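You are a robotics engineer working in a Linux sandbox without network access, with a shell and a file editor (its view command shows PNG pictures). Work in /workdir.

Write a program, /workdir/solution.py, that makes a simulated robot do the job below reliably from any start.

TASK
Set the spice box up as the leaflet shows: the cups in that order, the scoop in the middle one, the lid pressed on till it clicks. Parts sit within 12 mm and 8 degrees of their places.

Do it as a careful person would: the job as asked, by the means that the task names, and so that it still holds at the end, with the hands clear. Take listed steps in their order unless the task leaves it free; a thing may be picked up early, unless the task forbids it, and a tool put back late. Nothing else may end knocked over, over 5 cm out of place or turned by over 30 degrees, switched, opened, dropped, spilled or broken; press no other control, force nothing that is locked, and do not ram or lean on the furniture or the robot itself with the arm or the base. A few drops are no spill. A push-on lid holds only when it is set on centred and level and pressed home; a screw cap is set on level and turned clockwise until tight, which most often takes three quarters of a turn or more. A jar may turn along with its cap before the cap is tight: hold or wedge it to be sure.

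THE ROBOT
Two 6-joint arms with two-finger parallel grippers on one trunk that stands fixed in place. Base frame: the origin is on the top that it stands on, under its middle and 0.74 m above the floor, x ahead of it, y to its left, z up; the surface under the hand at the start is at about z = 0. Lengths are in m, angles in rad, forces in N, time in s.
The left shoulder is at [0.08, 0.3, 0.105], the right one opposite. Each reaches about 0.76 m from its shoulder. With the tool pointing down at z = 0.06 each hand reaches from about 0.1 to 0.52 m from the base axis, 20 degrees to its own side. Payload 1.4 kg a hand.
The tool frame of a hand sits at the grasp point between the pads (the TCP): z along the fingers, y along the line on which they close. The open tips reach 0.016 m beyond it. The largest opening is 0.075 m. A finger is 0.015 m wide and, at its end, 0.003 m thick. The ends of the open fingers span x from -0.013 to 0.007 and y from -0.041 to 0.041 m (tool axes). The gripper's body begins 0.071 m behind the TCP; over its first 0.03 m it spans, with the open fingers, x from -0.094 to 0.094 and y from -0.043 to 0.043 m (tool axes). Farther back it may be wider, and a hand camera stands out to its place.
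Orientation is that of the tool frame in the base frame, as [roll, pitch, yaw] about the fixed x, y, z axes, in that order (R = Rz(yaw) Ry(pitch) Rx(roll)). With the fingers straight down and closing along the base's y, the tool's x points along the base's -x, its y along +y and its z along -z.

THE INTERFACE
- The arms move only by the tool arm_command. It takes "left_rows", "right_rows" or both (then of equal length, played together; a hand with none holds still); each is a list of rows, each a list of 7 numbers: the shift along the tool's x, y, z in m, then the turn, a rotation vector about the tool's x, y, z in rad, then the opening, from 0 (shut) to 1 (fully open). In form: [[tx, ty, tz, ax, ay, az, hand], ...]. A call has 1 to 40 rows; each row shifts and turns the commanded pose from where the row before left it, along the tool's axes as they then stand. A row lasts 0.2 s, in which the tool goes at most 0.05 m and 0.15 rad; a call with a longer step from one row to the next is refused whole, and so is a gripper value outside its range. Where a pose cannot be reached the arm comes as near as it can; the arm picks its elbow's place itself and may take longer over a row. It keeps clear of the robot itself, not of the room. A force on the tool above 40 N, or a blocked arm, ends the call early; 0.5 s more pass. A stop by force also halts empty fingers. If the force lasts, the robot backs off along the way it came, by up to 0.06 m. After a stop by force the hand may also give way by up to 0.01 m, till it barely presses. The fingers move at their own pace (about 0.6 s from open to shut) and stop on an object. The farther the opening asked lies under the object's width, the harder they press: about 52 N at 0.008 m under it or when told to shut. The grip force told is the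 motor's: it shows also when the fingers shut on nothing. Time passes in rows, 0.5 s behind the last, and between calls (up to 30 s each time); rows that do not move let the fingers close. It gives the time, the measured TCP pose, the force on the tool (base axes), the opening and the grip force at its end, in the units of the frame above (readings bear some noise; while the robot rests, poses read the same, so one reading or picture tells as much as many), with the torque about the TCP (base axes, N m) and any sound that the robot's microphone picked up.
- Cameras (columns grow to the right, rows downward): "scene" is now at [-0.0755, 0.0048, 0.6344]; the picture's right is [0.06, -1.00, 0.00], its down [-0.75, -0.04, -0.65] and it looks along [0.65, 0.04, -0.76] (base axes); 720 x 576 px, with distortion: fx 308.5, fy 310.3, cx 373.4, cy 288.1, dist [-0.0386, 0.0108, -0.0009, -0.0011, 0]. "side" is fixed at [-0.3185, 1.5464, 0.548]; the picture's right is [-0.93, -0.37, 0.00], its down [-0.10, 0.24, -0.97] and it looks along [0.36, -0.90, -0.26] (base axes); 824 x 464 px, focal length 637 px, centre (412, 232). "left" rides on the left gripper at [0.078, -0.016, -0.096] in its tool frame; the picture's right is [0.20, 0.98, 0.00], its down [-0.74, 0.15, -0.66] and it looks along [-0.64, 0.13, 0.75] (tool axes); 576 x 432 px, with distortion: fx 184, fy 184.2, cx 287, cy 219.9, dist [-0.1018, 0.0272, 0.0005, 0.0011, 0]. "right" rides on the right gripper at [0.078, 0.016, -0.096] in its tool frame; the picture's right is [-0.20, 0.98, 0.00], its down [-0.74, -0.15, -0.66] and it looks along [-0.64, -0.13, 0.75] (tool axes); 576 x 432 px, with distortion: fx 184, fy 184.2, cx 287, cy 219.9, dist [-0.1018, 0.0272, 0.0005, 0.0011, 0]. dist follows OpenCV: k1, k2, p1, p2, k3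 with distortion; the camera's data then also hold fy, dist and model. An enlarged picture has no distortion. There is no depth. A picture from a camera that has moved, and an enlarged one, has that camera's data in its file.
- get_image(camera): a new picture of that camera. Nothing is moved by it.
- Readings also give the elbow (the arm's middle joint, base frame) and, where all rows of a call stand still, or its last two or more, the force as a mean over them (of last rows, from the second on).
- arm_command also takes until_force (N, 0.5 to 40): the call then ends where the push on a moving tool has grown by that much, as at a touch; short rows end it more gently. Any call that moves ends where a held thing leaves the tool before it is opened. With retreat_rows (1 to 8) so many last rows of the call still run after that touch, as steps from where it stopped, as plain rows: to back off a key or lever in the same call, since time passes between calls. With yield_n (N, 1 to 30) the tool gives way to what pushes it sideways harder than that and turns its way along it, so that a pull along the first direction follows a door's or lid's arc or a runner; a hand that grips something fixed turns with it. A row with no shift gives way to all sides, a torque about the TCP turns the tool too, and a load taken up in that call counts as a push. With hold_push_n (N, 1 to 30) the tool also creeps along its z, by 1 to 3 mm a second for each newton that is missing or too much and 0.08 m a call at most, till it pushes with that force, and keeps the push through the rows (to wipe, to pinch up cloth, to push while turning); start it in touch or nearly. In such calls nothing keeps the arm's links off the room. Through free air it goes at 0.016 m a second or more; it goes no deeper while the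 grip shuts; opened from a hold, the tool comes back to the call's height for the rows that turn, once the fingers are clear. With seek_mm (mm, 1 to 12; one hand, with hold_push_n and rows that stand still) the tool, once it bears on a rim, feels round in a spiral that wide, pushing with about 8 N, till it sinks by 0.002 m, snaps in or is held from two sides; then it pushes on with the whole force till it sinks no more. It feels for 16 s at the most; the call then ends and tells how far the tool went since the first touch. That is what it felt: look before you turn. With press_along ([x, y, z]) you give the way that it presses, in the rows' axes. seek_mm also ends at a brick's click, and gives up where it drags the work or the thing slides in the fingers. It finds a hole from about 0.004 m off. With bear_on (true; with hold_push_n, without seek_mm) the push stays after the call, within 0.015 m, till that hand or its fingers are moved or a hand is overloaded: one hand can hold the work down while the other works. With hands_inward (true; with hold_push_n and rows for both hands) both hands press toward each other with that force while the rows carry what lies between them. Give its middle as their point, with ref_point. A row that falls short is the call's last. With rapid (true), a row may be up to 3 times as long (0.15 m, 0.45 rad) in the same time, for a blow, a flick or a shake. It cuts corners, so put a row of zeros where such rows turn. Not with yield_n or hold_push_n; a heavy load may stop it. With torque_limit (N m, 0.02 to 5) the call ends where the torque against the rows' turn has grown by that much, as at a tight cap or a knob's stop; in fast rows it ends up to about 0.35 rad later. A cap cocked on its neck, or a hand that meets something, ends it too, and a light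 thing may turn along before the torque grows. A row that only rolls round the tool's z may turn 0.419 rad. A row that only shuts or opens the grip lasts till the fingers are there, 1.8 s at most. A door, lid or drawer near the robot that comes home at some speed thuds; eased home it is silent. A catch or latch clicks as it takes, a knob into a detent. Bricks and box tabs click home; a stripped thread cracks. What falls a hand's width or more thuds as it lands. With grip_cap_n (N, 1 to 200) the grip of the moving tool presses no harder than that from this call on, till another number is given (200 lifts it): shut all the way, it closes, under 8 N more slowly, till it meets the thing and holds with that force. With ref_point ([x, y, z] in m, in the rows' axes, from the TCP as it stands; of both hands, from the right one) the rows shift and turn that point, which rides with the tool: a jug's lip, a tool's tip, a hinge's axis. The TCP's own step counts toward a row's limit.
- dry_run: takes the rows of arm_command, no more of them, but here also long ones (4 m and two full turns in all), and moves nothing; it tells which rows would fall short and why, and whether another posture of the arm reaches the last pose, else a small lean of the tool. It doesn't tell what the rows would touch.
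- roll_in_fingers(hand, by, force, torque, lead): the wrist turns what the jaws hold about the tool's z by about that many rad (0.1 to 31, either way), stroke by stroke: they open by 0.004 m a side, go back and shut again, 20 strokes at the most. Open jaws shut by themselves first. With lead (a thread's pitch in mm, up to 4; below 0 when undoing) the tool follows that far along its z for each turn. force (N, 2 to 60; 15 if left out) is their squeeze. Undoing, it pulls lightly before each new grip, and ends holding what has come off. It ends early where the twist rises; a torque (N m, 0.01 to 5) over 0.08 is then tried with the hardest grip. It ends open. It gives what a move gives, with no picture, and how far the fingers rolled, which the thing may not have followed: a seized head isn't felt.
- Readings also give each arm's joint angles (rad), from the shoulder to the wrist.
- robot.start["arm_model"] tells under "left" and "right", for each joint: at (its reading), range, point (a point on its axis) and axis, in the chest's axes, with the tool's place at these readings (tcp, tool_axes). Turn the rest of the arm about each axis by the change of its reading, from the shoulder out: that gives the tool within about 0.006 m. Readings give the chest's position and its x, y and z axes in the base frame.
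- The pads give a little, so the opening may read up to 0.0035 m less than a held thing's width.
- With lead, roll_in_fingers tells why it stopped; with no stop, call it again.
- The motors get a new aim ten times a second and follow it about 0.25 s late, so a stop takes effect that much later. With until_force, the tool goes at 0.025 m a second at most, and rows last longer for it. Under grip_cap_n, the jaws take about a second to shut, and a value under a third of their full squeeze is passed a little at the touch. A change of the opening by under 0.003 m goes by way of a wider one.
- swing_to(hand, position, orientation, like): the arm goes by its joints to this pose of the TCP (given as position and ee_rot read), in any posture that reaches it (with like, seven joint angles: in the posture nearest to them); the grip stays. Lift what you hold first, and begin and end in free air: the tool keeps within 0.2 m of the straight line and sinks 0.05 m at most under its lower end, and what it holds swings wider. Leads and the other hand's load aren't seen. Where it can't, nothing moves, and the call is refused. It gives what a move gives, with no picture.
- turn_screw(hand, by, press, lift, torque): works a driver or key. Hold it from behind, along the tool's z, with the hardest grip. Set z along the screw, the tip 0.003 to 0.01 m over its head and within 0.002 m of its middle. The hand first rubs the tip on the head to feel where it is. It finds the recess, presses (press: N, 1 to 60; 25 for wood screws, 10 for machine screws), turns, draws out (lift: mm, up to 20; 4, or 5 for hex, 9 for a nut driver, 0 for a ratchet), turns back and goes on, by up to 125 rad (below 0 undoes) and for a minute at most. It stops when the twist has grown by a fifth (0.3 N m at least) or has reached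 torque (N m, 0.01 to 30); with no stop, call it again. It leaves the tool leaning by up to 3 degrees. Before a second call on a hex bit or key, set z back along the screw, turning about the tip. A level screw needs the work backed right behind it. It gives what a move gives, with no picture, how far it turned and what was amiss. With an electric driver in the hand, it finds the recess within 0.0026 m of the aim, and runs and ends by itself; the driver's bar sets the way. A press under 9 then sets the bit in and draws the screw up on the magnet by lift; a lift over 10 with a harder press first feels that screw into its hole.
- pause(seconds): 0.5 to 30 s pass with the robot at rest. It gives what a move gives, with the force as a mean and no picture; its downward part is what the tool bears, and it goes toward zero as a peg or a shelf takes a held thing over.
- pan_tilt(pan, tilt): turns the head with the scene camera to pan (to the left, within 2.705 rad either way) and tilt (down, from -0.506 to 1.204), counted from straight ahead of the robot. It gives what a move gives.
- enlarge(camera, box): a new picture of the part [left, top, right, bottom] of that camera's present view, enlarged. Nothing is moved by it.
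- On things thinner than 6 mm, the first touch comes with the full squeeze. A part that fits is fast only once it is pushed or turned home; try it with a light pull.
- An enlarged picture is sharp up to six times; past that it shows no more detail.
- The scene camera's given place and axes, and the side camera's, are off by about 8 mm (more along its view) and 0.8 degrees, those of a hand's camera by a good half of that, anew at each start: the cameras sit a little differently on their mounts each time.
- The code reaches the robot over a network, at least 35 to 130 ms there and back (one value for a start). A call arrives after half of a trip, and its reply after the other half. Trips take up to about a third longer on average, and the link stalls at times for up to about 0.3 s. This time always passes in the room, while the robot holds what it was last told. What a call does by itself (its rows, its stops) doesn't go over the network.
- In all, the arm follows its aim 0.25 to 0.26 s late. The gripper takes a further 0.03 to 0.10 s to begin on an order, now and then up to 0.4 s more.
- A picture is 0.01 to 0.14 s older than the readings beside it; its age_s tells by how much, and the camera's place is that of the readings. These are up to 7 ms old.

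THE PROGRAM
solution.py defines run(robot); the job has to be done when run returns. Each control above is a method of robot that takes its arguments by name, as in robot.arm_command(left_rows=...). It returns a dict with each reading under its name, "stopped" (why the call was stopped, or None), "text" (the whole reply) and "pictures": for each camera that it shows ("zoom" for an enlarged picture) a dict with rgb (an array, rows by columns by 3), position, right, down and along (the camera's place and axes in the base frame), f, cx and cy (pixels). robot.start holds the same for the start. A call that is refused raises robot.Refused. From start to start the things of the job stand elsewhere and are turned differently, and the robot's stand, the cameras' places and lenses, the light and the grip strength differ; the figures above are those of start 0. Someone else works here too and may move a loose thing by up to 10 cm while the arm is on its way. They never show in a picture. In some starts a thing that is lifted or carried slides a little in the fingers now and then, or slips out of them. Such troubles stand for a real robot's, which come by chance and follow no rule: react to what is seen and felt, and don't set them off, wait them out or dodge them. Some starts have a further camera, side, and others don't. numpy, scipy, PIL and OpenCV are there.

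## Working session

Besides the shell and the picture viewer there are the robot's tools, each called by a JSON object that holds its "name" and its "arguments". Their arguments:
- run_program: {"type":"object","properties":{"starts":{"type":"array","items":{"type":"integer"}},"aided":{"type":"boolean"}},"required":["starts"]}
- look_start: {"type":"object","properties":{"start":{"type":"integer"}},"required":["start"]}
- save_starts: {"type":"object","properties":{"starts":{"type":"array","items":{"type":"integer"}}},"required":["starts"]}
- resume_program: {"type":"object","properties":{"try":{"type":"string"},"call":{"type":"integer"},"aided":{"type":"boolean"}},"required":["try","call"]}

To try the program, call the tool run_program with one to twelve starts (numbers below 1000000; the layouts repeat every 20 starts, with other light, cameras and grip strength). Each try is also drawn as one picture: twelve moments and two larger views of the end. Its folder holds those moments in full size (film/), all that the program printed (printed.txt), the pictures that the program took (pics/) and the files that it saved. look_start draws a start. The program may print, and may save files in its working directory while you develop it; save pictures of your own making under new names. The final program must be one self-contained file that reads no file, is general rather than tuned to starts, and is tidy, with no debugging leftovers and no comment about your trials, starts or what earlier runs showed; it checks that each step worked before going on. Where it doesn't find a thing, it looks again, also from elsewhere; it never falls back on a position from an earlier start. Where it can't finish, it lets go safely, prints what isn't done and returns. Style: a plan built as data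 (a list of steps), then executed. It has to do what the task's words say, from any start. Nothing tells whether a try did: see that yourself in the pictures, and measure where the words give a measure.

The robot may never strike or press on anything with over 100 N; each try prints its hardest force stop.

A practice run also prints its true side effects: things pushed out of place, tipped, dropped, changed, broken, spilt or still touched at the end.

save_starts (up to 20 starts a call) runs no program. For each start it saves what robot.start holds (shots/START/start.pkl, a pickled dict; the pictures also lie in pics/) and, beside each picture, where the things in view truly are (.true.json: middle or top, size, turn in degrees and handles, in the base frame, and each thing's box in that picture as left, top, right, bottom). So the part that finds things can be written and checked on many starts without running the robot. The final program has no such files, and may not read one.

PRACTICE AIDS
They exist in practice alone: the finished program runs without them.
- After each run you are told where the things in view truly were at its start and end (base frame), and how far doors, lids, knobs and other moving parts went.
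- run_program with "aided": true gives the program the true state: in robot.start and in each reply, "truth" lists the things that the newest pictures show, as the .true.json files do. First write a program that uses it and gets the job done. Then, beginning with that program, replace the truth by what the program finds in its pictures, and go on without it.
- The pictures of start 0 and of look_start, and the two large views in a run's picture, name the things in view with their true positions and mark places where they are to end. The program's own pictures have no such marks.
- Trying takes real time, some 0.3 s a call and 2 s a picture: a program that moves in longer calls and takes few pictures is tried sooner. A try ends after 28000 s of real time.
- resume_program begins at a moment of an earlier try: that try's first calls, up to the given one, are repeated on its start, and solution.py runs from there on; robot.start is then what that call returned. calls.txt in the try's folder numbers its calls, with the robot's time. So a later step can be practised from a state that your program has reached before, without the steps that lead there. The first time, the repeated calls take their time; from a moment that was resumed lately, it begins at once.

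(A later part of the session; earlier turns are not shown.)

{"name": "run_program", "arguments": {"starts": [60,38,30,27,21,33,31,23,36,39], "aided": true}}

```text
start 60: the program ran to its end; ended at 952 s after 687 calls; force stops 0; side effects: none; picture: runs/034_start60/film.png
truly, at the start (base frame, m): round spice tin middle [0.354, -0.034, 0.025], turned -4.0 degrees; turmeric cup middle [0.578, 0.2, 0.021], turned -34.0 degrees; red chilli cup middle [0.416, 0.182, 0.025], turned 29.0 degrees; coconut cup middle [0.307, 0.278, 0.025], turned -102.0 degrees; mustard seed cup middle [0.283, 0.173, 0.025], turned 108.0 degrees; pink salt cup middle [0.43, 0.407, 0.021], turned -5.0 degrees; cardamom cup middle [0.176, 0.184, 0.021], turned 138.0 degrees; cumin cup middle [0.393, 0.281, 0.025], turned 33.0 degrees; spice scoop middle [0.221, -0.277, 0.008], turned 94.0 degrees; spice tin lid middle [0.378, -0.29, 0.023], turned -89.0 degrees; teal tray middle [0.361, -0.32, 0.006], turned -89.0 degrees; blue tray middle [0.369, 0.235, 0.006], turned -90.0 degrees; leaflet middle [0.64, -0.116, 0.133], turned -90.0 degrees
truly, at the end (base frame, m): round spice tin middle [0.354, -0.034, 0.025], turned -4.0 degrees; turmeric cup middle [0.578, 0.2, 0.021], turned -34.0 degrees; red chilli cup middle [0.416, 0.182, 0.025], turned 29.0 degrees; coconut cup middle [0.307, 0.278, 0.025], turned -102.0 degrees; mustard seed cup middle [0.283, 0.173, 0.025], turned 108.0 degrees; pink salt cup middle [0.43, 0.407, 0.021], turned -5.0 degrees; cardamom cup middle [0.176, 0.184, 0.021], turned 138.0 degrees; cumin cup middle [0.393, 0.281, 0.025], turned 33.0 degrees; spice scoop middle [0.221, -0.277, 0.008], turned 94.0 degrees; spice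 tin lid middle [0.378, -0.29, 0.023], turned -89.0 degrees
Trouble at 'put the turmeric cup in its place': the turmeric is nowhere to be seen.
Trouble at 'put the turmeric cup in its place': the turmeric is nowhere to be seen.
Trouble at 'put the turmeric cup in its place': the turmeric is nowhere to be seen.
Trouble at 'put the turmeric cup in its place': the turmeric is nowhere to be seen.
Trouble at 'put the turmeric cup in its place': the turmeric is nowhere to be seen.
Trouble at 'put the turmeric cup in its place': the turmeric is nowhere to be seen.
Not done: put the turmeric cup in its place; put the chilli cup in its place; put the coconut cup in its place; put the mustard cup in its place; put the pink salt cup in its place; put the cardamom cup in its place; put the cumin cup in its place; lay the scoop in the middle cup; press the lid on till it clicks.

start 38: the program ran to its end; ended at 616 s after 316 calls; force stops 0; side effects: none; picture: runs/034_start38/film.png
truly, at the start (base frame, m): round spice tin middle [0.274, -0.068, 0.025], turned -173.0 degrees; turmeric cup middle [0.513, 0.242, 0.021], turned -42.0 degrees; red chilli cup middle [0.402, 0.141, 0.025], turned -90.0 degrees; coconut cup middle [0.319, 0.097, 0.025], turned -90.0 degrees; mustard seed cup middle [0.084, 0.15, 0.021], turned -48.0 degrees; pink salt cup middle [0.398, 0.257, 0.025], turned 101.0 degrees; cardamom cup middle [0.223, 0.129, 0.025], turned -2.0 degrees; cumin cup middle [0.319, 0.185, 0.025], turned -90.0 degrees; spice scoop middle [0.192, -0.401, 0.007], turned 83.0 degrees; spice tin lid middle [0.346, -0.311, 0.023], turned -88.0 degrees; teal tray middle [0.329, -0.342, 0.006], turned -88.0 degrees; blue tray middle [0.319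, 0.185, 0.006], turned -90.0 degrees; leaflet middle [0.597, -0.062, 0.133], turned -92.0 degrees
truly, at the end (base frame, m): round spice tin middle [0.274, -0.068, 0.025], turned -173.0 degrees; turmeric cup middle [0.272, -0.067, 0.025], turned -92.0 degrees; red chilli cup middle [0.33, -0.065, 0.025], turned -71.0 degrees; coconut cup middle [0.305, -0.119, 0.025], turned -120.0 degrees; mustard seed cup middle [0.248, -0.121, 0.025], turned -108.0 degrees; pink salt cup middle [0.214, -0.071, 0.025], turned 91.0 degrees; cardamom cup middle [0.237, -0.02, 0.025], turned 0.0 degrees; cumin cup middle [0.3, -0.014, 0.025], turned -160.0 degrees; spice scoop middle [0.273, -0.064, 0.039], turned -86.0 degrees; spice tin lid middle [0.274, -0.068, 0.06], turned -38.0 degrees
The spice box is set up.

start 30: the program ran to its end; ended at 965 s after 415 calls; force stops 0; side effects: none; picture: runs/034_start30/film.png
truly, at the start (base frame, m): round spice tin middle [0.397, -0.224, 0.025], turned -93.0 degrees; turmeric cup middle [0.567, 0.0, 0.021], turned -93.0 degrees; red chilli cup middle [0.179, -0.137, 0.021], turned 65.0 degrees; coconut cup middle [0.442, -0.054, 0.025], turned 116.0 degrees; mustard seed cup middle [0.286, -0.039, 0.025], turned -99.0 degrees; pink salt cup middle [0.466, 0.077, 0.025], turned -90.0 degrees; cardamom cup middle [0.139, 0.052, 0.021], turned -54.0 degrees; cumin cup middle [0.369, 0.035, 0.025], turned -90.0 degrees; spice scoop middle [0.251, -0.606, 0.011], turned 165.0 degrees; spice tin lid middle [0.384, -0.464, 0.023], turned -86.0 degrees; leaflet middle [0.629, -0.269, 0.133], turned -88.0 degrees; teal tray middle [0.368, -0.495, 0.006], turned -86.0 degrees; blue tray middle [0.369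, 0.035, 0.006], turned -90.0 degrees
truly, at the end (base frame, m): round spice tin middle [0.397, -0.223, 0.025], turned -93.0 degrees; turmeric cup middle [0.397, -0.219, 0.025], turned -153.0 degrees; red chilli cup middle [0.457, -0.219, 0.025], turned -35.0 degrees; coconut cup middle [0.434, -0.272, 0.025], turned 17.0 degrees; mustard seed cup middle [0.373, -0.276, 0.025], turned -109.0 degrees; pink salt cup middle [0.338, -0.228, 0.025], turned -139.0 degrees; cardamom cup middle [0.363, -0.173, 0.025], turned -15.0 degrees; cumin cup middle [0.422, -0.169, 0.025], turned -80.0 degrees; spice scoop middle [0.251, -0.606, 0.011], turned 165.0 degrees; spice tin lid middle [0.384, -0.464, 0.023], turned -86.0 degrees
Trouble at 'lay the scoop in the middle cup': the fingers met something beside the scoop.
Trouble at 'put the coconut cup in its place': the fingers met something beside the coconut.
Trouble at 'put the coconut cup in its place': the fingers met something beside the coconut.
Trouble at 'put the coconut cup in its place': the fingers met something beside the coconut.
Trouble at 'put the coconut cup in its place': the coconut is not in the fingers.
Trouble at 'put the coconut cup in its place': the fingers met something beside the coconut.
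Trouble at 'put the coconut cup in its place': the fingers met something beside the coconut.
Not done: put the coconut cup in its place; lay the scoop in the middle cup; press the lid on till it clicks.

start 27: the program ran to its end; ended at 353 s after 594 calls; force stops 0; side effects: none; picture: runs/034_start27/film.png
truly, at the start (base frame, m): round spice tin middle [0.367, 0.073, 0.025], turned -95.0 degrees; turmeric cup middle [0.197, 0.176, 0.021], turned 115.0 degrees; red chilli cup middle [0.44, 0.27, 0.025], turned -176.0 degrees; coconut cup middle [0.162, 0.003, 0.021], turned -47.0 degrees; mustard seed cup middle [0.286, 0.379, 0.025], turned -90.0 degrees; pink salt cup middle [0.153, 0.344, 0.021], turned 13.0 degrees; cardamom cup middle [0.547, 0.335, 0.021], turned 153.0 degrees; cumin cup middle [0.37, 0.438, 0.025], turned 15.0 degrees; spice scoop middle [0.29, -0.321, 0.018], turned 93.0 degrees; spice tin lid middle [0.34, -0.159, 0.023], turned -94.0 degrees; blue tray middle [0.369, 0.335, 0.006], turned -90.0 degrees; teal tray middle [0.369, -0.19, 0.006], turned -91.0 degrees; leaflet middle [0.633, 0.064, 0.133], turned -91.0 degrees; blue basket middle [0.414, -0.688, 0.018], turned 0.0 degrees; folded yellow t-shirt middle [0.187, -0.655, 0.01], turned -91.0 degrees; folded yellow t-shirt middle [0.183, -0.659, 0.03], turned -89.0 degrees
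truly, at the end (base frame, m): round spice tin middle [0.367, 0.073, 0.025], turned -95.0 degrees; turmeric cup middle [0.366, 0.074, 0.025], turned 174.0 degrees; red chilli cup middle [0.423, 0.076, 0.025], turned -176.0 degrees; coconut cup middle [0.397, 0.025, 0.025], turned -47.0 degrees; mustard seed cup middle [0.339, 0.021, 0.025], turned -90.0 degrees; pink salt cup middle [0.153, 0.344, 0.021], turned 13.0 degrees; cardamom cup middle [0.547, 0.335, 0.021], turned 153.0 degrees; cumin cup middle [0.37, 0.438, 0.025], turned 15.0 degrees; spice scoop middle [0.29, -0.321, 0.018], turned 93.0 degrees; spice tin lid middle [0.34, -0.159, 0.023], turned -94.0 degrees; blue tray middle [0.369, 0.335, 0.006], turned -90.0 degrees; folded yellow t-shirt middle [0.183, -0.659, 0.03], turned -89.0 degrees
Trouble at 'put the pink salt cup in its place': the hand is blocked over the pink salt.
Trouble at 'put the pink salt cup in its place': the left arm was stopped as it rose: row 1 (row 1: the arm would meet the robot's body; short by 0.009 m and 0.0 rad).
Trouble at 'put the pink salt cup in its place': the left arm was stopped as it rose: row 1 (row 1: the arm would meet the robot's body; short by 0.011 m and 0.0 rad).
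Trouble at 'put the pink salt cup in its place': the left arm was stopped as it rose: row 1 (row 1: the arm would meet the robot's body; short by 0.012 m and 0.0 rad).
Trouble at 'put the pink salt cup in its place': the left arm was stopped as it rose: row 1 (row 1: the arm would meet the robot's body; short by 0.011 m and 0.0 rad).
Trouble at 'put the pink salt cup in its place': the left arm was stopped as it rose: row 1 (row 1: the arm would meet the robot's body; short by 0.011 m and 0.0 rad).
Trouble while clearing the hands: the left arm was stopped as it rose: row 1 (row 1: the arm would meet the robot's body; short by 0.011 m and 0.0 rad).
Not done: put the pink salt cup in its place; put the cardamom cup in its place; put the cumin cup in its place; lay the scoop in the middle cup; press the lid on till it clicks.

start 21: the program ran to its end; ended at 677 s after 491 calls; force stops 0; side effects: none; picture: runs/034_start21/film.png
truly, at the start (base frame, m): round spice tin middle [0.292, -0.061, 0.025], turned -97.0 degrees; turmeric cup middle [0.312, 0.252, 0.025], turned 2.0 degrees; red chilli cup middle [0.452, 0.157, 0.025], turned 139.0 degrees; coconut cup middle [0.273, 0.336, 0.025], turned 21.0 degrees; mustard seed cup middle [0.162, 0.208, 0.021], turned -69.0 degrees; pink salt cup middle [0.537, 0.24, 0.021], turned -91.0 degrees; cardamom cup middle [0.335, 0.141, 0.025], turned 132.0 degrees; cumin cup middle [0.446, 0.252, 0.025], turned 64.0 degrees; spice scoop middle [0.249, -0.338, 0.008], turned 52.0 degrees; spice tin lid middle [0.406, -0.292, 0.023], turned -89.0 degrees; teal tray middle [0.388, -0.322, 0.006], turned -89.0 degrees; blue tray middle [0.369, 0.235, 0.006], turned -90.0 degrees; leaflet middle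 [0.64, -0.031, 0.133], turned -90.0 degrees
truly, at the end (base frame, m): round spice tin middle [0.292, -0.061, 0.025], turned -97.0 degrees; turmeric cup middle [0.291, -0.062, 0.025], turned -48.0 degrees; red chilli cup middle [0.351, -0.062, 0.025], turned 125.0 degrees; coconut cup middle [0.321, -0.112, 0.025], turned -110.0 degrees; mustard seed cup middle [0.263, -0.112, 0.025], turned -109.0 degrees; pink salt cup middle [0.233, -0.062, 0.025], turned -101.0 degrees; cardamom cup middle [0.261, -0.01, 0.025], turned 82.0 degrees; cumin cup middle [0.321, -0.01, 0.025], turned -57.0 degrees; spice scoop middle [0.291, -0.062, 0.039], turned -90.0 degrees; spice tin lid middle [0.292, -0.061, 0.06], turned -39.0 degrees
Trouble at 'put the chilli cup in its place': the hand's camera does not find the chilli where it was.
The spice box is set up.

start 33: the program ran to its end; ended at 701 s after 355 calls; force stops 0; side effects: none; picture: runs/034_start33/film.png
truly, at the start (base frame, m): round spice tin middle [0.317, -0.184, 0.025], turned -90.0 degrees; turmeric cup middle [0.304, 0.26, 0.021], turned -6.0 degrees; red chilli cup middle [0.402, 0.041, 0.025], turned -90.0 degrees; coconut cup middle [0.141, 0.07, 0.021], turned 5.0 degrees; mustard seed cup middle [0.236, 0.129, 0.025], turned -90.0 degrees; pink salt cup middle [0.034, 0.133, 0.021], turned -35.0 degrees; cardamom cup middle [0.159, -0.018, 0.021], turned 15.0 degrees; cumin cup middle [0.52, 0.092, 0.021], turned -61.0 degrees; spice scoop middle [0.265, -0.566, 0.01], turned 47.0 degrees; spice tin lid middle [0.302, -0.419, 0.023], turned -81.0 degrees; leaflet middle [0.578, -0.227, 0.133], turned -92.0 degrees; teal tray middle [0.289, -0.451, 0.006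], turned -81.0 degrees; blue tray middle [0.319, 0.085, 0.006], turned -90.0 degrees
truly, at the end (base frame, m): round spice tin middle [0.317, -0.184, 0.025], turned -90.0 degrees; turmeric cup middle [0.316, -0.185, 0.025], turned -114.0 degrees; red chilli cup middle [0.377, -0.176, 0.025], turned -132.0 degrees; coconut cup middle [0.353, -0.227, 0.025], turned 14.0 degrees; mustard seed cup middle [0.298, -0.241, 0.025], turned -120.0 degrees; pink salt cup middle [0.259, -0.193, 0.025], turned -158.0 degrees; cardamom cup middle [0.28, -0.138, 0.025], turned 15.0 degrees; cumin cup middle [0.337, -0.132, 0.025], turned -137.0 degrees; spice scoop middle [0.317, -0.185, 0.039], turned -81.0 degrees; spice tin lid middle [0.317, -0.184, 0.06], turned -31.0 degrees
Trouble at 'put the turmeric cup in its place': the hand's camera does not find the turmeric where it was.
The spice box is set up.

start 31: the program ran to its end; ended at 698 s after 312 calls; force stops 0; side effects: none; picture: runs/034_start31/film.png
truly, at the start (base frame, m): round spice tin middle [0.259, -0.077, 0.025], turned -170.0 degrees; turmeric cup middle [0.27, 0.177, 0.025], turned 143.0 degrees; red chilli cup middle [0.465, -0.021, 0.021], turned -145.0 degrees; coconut cup middle [0.615, 0.254, 0.021], turned -17.0 degrees; mustard seed cup middle [0.204, 0.089, 0.021], turned 176.0 degrees; pink salt cup middle [0.452, 0.229, 0.025], turned -90.0 degrees; cardamom cup middle [0.356, 0.369, 0.021], turned 66.0 degrees; cumin cup middle [0.368, 0.212, 0.025], turned 29.0 degrees; spice scoop middle [0.326, -0.565, 0.006], turned -91.0 degrees; spice tin lid middle [0.387, -0.32, 0.023], turned -90.0 degrees; teal tray middle [0.369, -0.35, 0.006], turned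 -90.0 degrees; blue tray middle [0.369, 0.185, 0.006], turned -90.0 degrees; leaflet middle [0.628, -0.082, 0.133], turned -90.0 degrees; tea masala tin middle [0.429, 0.292, -0.281], turned -96.0 degrees; pickle jar middle [0.429, 0.388, -0.28], turned -82.0 degrees; sev box middle [0.326, 0.292, -0.293], turned -87.0 degrees
truly, at the end (base frame, m): round spice tin middle [0.259, -0.077, 0.025], turned -171.0 degrees; turmeric cup middle [0.258, -0.076, 0.025], turned 113.0 degrees; red chilli cup middle [0.316, -0.08, 0.025], turned -166.0 degrees; coconut cup middle [0.287, -0.132, 0.025], turned -96.0 degrees; mustard seed cup middle [0.228, -0.13, 0.025], turned 136.0 degrees; pink salt cup middle [0.2, -0.075, 0.025], turned -110.0 degrees; cardamom cup middle [0.23, -0.024, 0.025], turned -28.0 degrees; cumin cup middle [0.29, -0.025, 0.025], turned -74.0 degrees; spice scoop middle [0.259, -0.076, 0.039], turned -90.0 degrees; spice tin lid middle [0.259, -0.077, 0.06], turned -38.0 degrees
truly, parts that move: brown carton left bottom flap turns from 90 (shut) to 0 (open) degrees: 0 at the start, 0 to 0 on the way, 0 at the end; brown carton left wall turns from 90 (shut) to 0 (open) degrees: 2 at the start, 2 to 2 on the way, 2 at the end; brown carton front bottom flap turns from 90 (shut) to 0 (open) degrees: 0 at the start, 0 to 0 on the way, 0 at the end; brown carton left top flap turns from 90 (shut) to 0 (open) degrees: 0 at the start, 0 to 0 on the way, 0 at the end
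The spice box is set up.

start 23: the program ran to its end; ended at 637 s after 494 calls; force stops 0; side effects: none; picture: runs/034_start23/film.png
truly, at the start (base frame, m): round spice tin middle [0.363, 0.008, 0.025], turned 9.0 degrees; turmeric cup middle [0.189, 0.137, 0.021], turned -30.0 degrees; red chilli cup middle [0.357, 0.47, 0.021], turned -16.0 degrees; coconut cup middle [0.414, 0.237, 0.025], turned 96.0 degrees; mustard seed cup middle [0.204, 0.038, 0.021], turned -83.0 degrees; pink salt cup middle [0.216, 0.33, 0.021], turned 100.0 degrees; cardamom cup middle [0.16, 0.235, 0.021], turned -18.0 degrees; cumin cup middle [0.391, 0.315, 0.025], turned -175.0 degrees; spice scoop middle [0.164, -0.219, 0.006], turned 155.0 degrees; spice tin lid middle [0.41, -0.232, 0.023], turned -90.0 degrees; blue tray middle [0.38, 0.28, 0.006], turned -88.0 degrees; teal tray middle [0.392, -0.262, 0.006], turned -90.0 degrees; leaflet middle [0.648, 0.007, 0.133], turned -91.0 degrees
truly, at the end (base frame, m): round spice tin middle [0.363, 0.01, 0.025], turned 10.0 degrees; turmeric cup middle [0.363, 0.009, 0.025], turned -50.0 degrees; red chilli cup middle [0.424, 0.001, 0.025], turned -50.0 degrees; coconut cup middle [0.389, -0.043, 0.025], turned 38.0 degrees; mustard seed cup middle [0.331, -0.039, 0.025], turned -113.0 degrees; pink salt cup middle [0.302, 0.013, 0.025], turned 111.0 degrees; cardamom cup middle [0.336, 0.063, 0.025], turned -17.0 degrees; cumin cup middle [0.397, 0.059, 0.025], turned -125.0 degrees; spice scoop middle [0.363, 0.009, 0.039], turned -94.0 degrees; spice tin lid middle [0.363, 0.01, 0.06], turned -60.0 degrees
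The spice box is set up.

start 36: the program ran to its end; ended at 855 s after 799 calls; force stops 0; side effects: none; picture: runs/034_start36/film.png
truly, at the start (base frame, m): round spice tin middle [0.393, -0.047, 0.025], turned -102.0 degrees; turmeric cup middle [0.168, 0.326, 0.021], turned 70.0 degrees; red chilli cup middle [0.196, 0.167, 0.021], turned 170.0 degrees; coconut cup middle [0.183, 0.073, 0.021], turned 91.0 degrees; mustard seed cup middle [0.382, 0.278, 0.025], turned 90.0 degrees; pink salt cup middle [0.486, 0.267, 0.025], turned 76.0 degrees; cardamom cup middle [0.179, -0.106, 0.021], turned -109.0 degrees; cumin cup middle [0.384, 0.358, 0.025], turned -14.0 degrees; spice tin lid middle [0.399, -0.298, 0.023], turned -86.0 degrees; blue tray middle [0.388, 0.257, 0.006], turned -89.0 degrees; teal tray middle [0.383, -0.329, 0.006], turned -86.0 degrees; leaflet middle [0.647, -0.003, 0.133], turned -90.0 degrees
truly, at the end (base frame, m): round spice tin middle [0.393, -0.047, 0.025], turned -102.0 degrees; turmeric cup middle [0.394, -0.046, 0.025], turned 59.0 degrees; red chilli cup middle [0.454, -0.051, 0.025], turned 109.0 degrees; coconut cup middle [0.422, -0.098, 0.025], turned 114.0 degrees; mustard seed cup middle [0.363, -0.099, 0.025], turned 40.0 degrees; pink salt cup middle [0.333, -0.048, 0.025], turned 55.0 degrees; cardamom cup middle [0.364, 0.005, 0.025], turned -115.0 degrees; cumin cup middle [0.424, 0.005, 0.025], turned 5.0 degrees; spice scoop middle [0.394, -0.047, 0.039], turned -89.0 degrees; spice tin lid middle [0.393, -0.047, 0.06], turned -46.0 degrees
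Trouble at 'put the turmeric cup in its place': the fingers met something beside the turmeric.
The spice box is set up.

start 39: the program ran to its end; ended at 753 s after 350 calls; force stops 0; side effects: none; picture: runs/034_start39/film.png
truly, at the start (base frame, m): round spice tin middle [0.396, -0.145, 0.025], turned 171.0 degrees; turmeric cup middle [0.407, 0.138, 0.025], turned 52.0 degrees; red chilli cup middle [0.455, 0.034, 0.025], turned -143.0 degrees; coconut cup middle [0.275, 0.056, 0.025], turned -10.0 degrees; mustard seed cup middle [0.105, 0.136, 0.021], turned -41.0 degrees; pink salt cup middle [0.154, 0.024, 0.021], turned 156.0 degrees; cardamom cup middle [0.279, 0.165, 0.025], turned -2.0 degrees; cumin cup middle [0.402, 0.328, 0.021], turned 116.0 degrees; spice scoop middle [0.226, -0.384, 0.01], turned -118.0 degrees; spice tin lid middle [0.36, -0.4, 0.023], turned -92.0 degrees; teal tray middle [0.341, -0.429, 0.006], turned -92.0 degrees; blue tray middle [0.369, 0.135, 0.006], turned -90.0 degrees; leaflet middle [0.652, -0.155, 0.133], turned -90.0 degrees
truly, at the end (base frame, m): round spice tin middle [0.396, -0.145, 0.025], turned 171.0 degrees; turmeric cup middle [0.397, -0.145, 0.025], turned 23.0 degrees; red chilli cup middle [0.457, -0.144, 0.025], turned -173.0 degrees; coconut cup middle [0.428, -0.196, 0.025], turned 20.0 degrees; mustard seed cup middle [0.367, -0.197, 0.025], turned -51.0 degrees; pink salt cup middle [0.337, -0.146, 0.025], turned 66.0 degrees; cardamom cup middle [0.363, -0.093, 0.025], turned -42.0 degrees; cumin cup middle [0.423, -0.091, 0.025], turned 66.0 degrees; spice scoop middle [0.398, -0.144, 0.039], turned -88.0 degrees; spice tin lid middle [0.396, -0.145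, 0.06], turned -52.0 degrees
Trouble at 'put the mustard cup in its place': the hand's camera does not find the mustard where it was.
The spice box is set up.
```

```bash
cd /workdir; for d in runs/034_*; do echo "== $d"; grep -E "TROUBLE|STOPPED|DRAG|END" $d/log.txt | grep -v "changed by as much" | sed -E 's/ tilt 0//g' | cut -c1-200; done
```

```text
== runs/034_start21
[58 91s] TROUBLE the hand's camera does not find the chilli where it was
[491 677s] END turm [-1 -1 -4] chil [59 -1 -4] coco [ 29 -51  -4] must [-29 -51  -4] pink [-59  -1  -4] card [-31  51  -4] cumi [29 51 -4] scoo [-1  9 -5] yaw -90 lid [ 0  0 28]
== runs/034_start23
[494 637s] END turm [ 0 -1 -4] chil [61 -9 -4] coco [ 26 -53  -4] must [-32 -49  -4] pink [-61   3  -4] card [-27  53  -4] cumi [34 49 -4] scoo [ 1  9 -5] yaw -94 lid [ 0  0 28]
== runs/034_start27
[582 344s] TROUBLE the hand is blocked over the pink salt
[584 346s] TROUBLE the left arm was stopped as it rose: row 1 (row 1: the arm would meet the robot's body; short by 0.009 m and 0.0 rad)
[586 348s] TROUBLE the left arm was stopped as it rose: row 1 (row 1: the arm would meet the robot's body; short by 0.011 m and 0.0 rad)
[588 349s] TROUBLE the left arm was stopped as it rose: row 1 (row 1: the arm would meet the robot's body; short by 0.012 m and 0.0 rad)
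[590 351s] TROUBLE the left arm was stopped as it rose: row 1 (row 1: the arm would meet the robot's body; short by 0.011 m and 0.0 rad)
[592 352s] TROUBLE the left arm was stopped as it rose: row 1 (row 1: the arm would meet the robot's body; short by 0.011 m and 0.0 rad)
[594 353s] END turm [-1  1 -4] chil [56  3 -4] coco [ 30 -48  -4] must [-28 -52  -4] pink [-214  271   -8] card [180 262  -8] cumi [  3 365  -4] scoo [ -76 -404  -26] yaw 93 lid [ -27 -232   -9]
== runs/034_start30
[273 574s] TROUBLE the fingers met something beside the scoop
[295 634s] TROUBLE the fingers met something beside the coconut
[317 696s] TROUBLE the fingers met something beside the coconut
[339 758s] TROUBLE the fingers met something beside the coconut
[364 828s] TROUBLE the coconut is not in the fingers
[387 891s] TROUBLE the fingers met something beside the coconut
[412 954s] TROUBLE the fingers met something beside the coconut
[415 965s] END turm [ 0  4 -4] chil [60  4 -4] coco [ 37 -49  -4] must [-24 -53  -4] pink [-59  -5  -4] card [-34  50  -4] cumi [25 54 -4] scoo [-136 -386  -33] tilt 26 yaw 165 lid [ -13 -241   -9]
== runs/034_start31
[312 697s] END turm [-1  1 -4] chil [57 -3 -4] coco [ 28 -55  -4] must [-31 -53  -4] pink [-59   2  -4] card [-29  53  -4] cumi [31 52 -4] scoo [ 0 11 -5] yaw -90 lid [ 0  0 28]
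== runs/034_start33
[42 84s] TROUBLE the hand's camera does not find the turmeric where it was
[355 701s] END turm [-1 -1 -4] chil [60  8 -4] coco [ 36 -43  -4] must [-19 -57  -4] pink [-58  -9  -4] card [-37  46  -4] cumi [20 52 -4] scoo [-2  9 -5] yaw -81 lid [ 0  0 28]
== runs/034_start36
[206 87s] TROUBLE the fingers met something beside the turmeric
[799 855s] END turm [ 1  1 -4] chil [61 -4 -4] coco [ 29 -51  -4] must [-30 -52  -4] pink [-60  -1  -4] card [-29  52  -4] cumi [31 52 -4] scoo [ 1 10 -5] yaw -89 lid [ 0  0 28]
== runs/034_start38
[230 415s] DRAG right cost 3.5 tilt 14 yaw 263
[316 616s] END turm [-2  1 -4] chil [56  3 -4] coco [ 31 -51  -4] must [-26 -53  -4] pink [-60  -3  -4] card [-37  48  -4] cumi [26 54 -4] scoo [-2 14 -5] yaw -86 lid [ 0  0 28]
== runs/034_start39
[110 214s] TROUBLE the hand's camera does not find the mustard where it was
[350 753s] END turm [ 1  0 -4] chil [61  1 -4] coco [ 32 -51  -4] must [-29 -52  -4] pink [-59  -1  -4] card [-33  52  -4] cumi [27 54 -4] scoo [ 2 11 -5] yaw -88 lid [ 0  0 28]
== runs/034_start60
[125 177s] TROUBLE the turmeric is nowhere to be seen
[236 327s] TROUBLE the turmeric is nowhere to be seen
[346 484s] TROUBLE the turmeric is nowhere to be seen
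[457 638s] TROUBLE the turmeric is nowhere to be seen
[569 792s] TROUBLE the turmeric is nowhere to be seen
[686 948s] TROUBLE the turmeric is nowhere to be seen
[687 948s] END turm [224 234  -8] chil [ 62 216  -4] coco [-47 312  -4] must [-71 207  -4] pink [ 76 441  -8] card [-178  218   -8] cumi [ 39 315  -4] scoo [-132 -253  -36] tilt 57 yaw 94 lid [  24 -2
```

```bash
cd /workdir; wc -l src/*.py
```

```text
   158 src/a_head.py
   196 src/b_view.py
   220 src/b_view_solids.py
   303 src/c_arm.py
   167 src/d_plan.py
    57 src/dev.py
   202 src/e_survey.py
   542 src/f_work.py
    43 src/g_run.py
    20 src/x_collect.py
    21 src/x_drag.py
    18 src/x_hand.py
    30 src/x_look.py
    22 src/x_play.py
     9 src/x_probe.py
    30 src/x_resume.py
    29 src/x_runup.py
    13 src/x_slip.py
    35 src/x_topple.py
  2115 total
```

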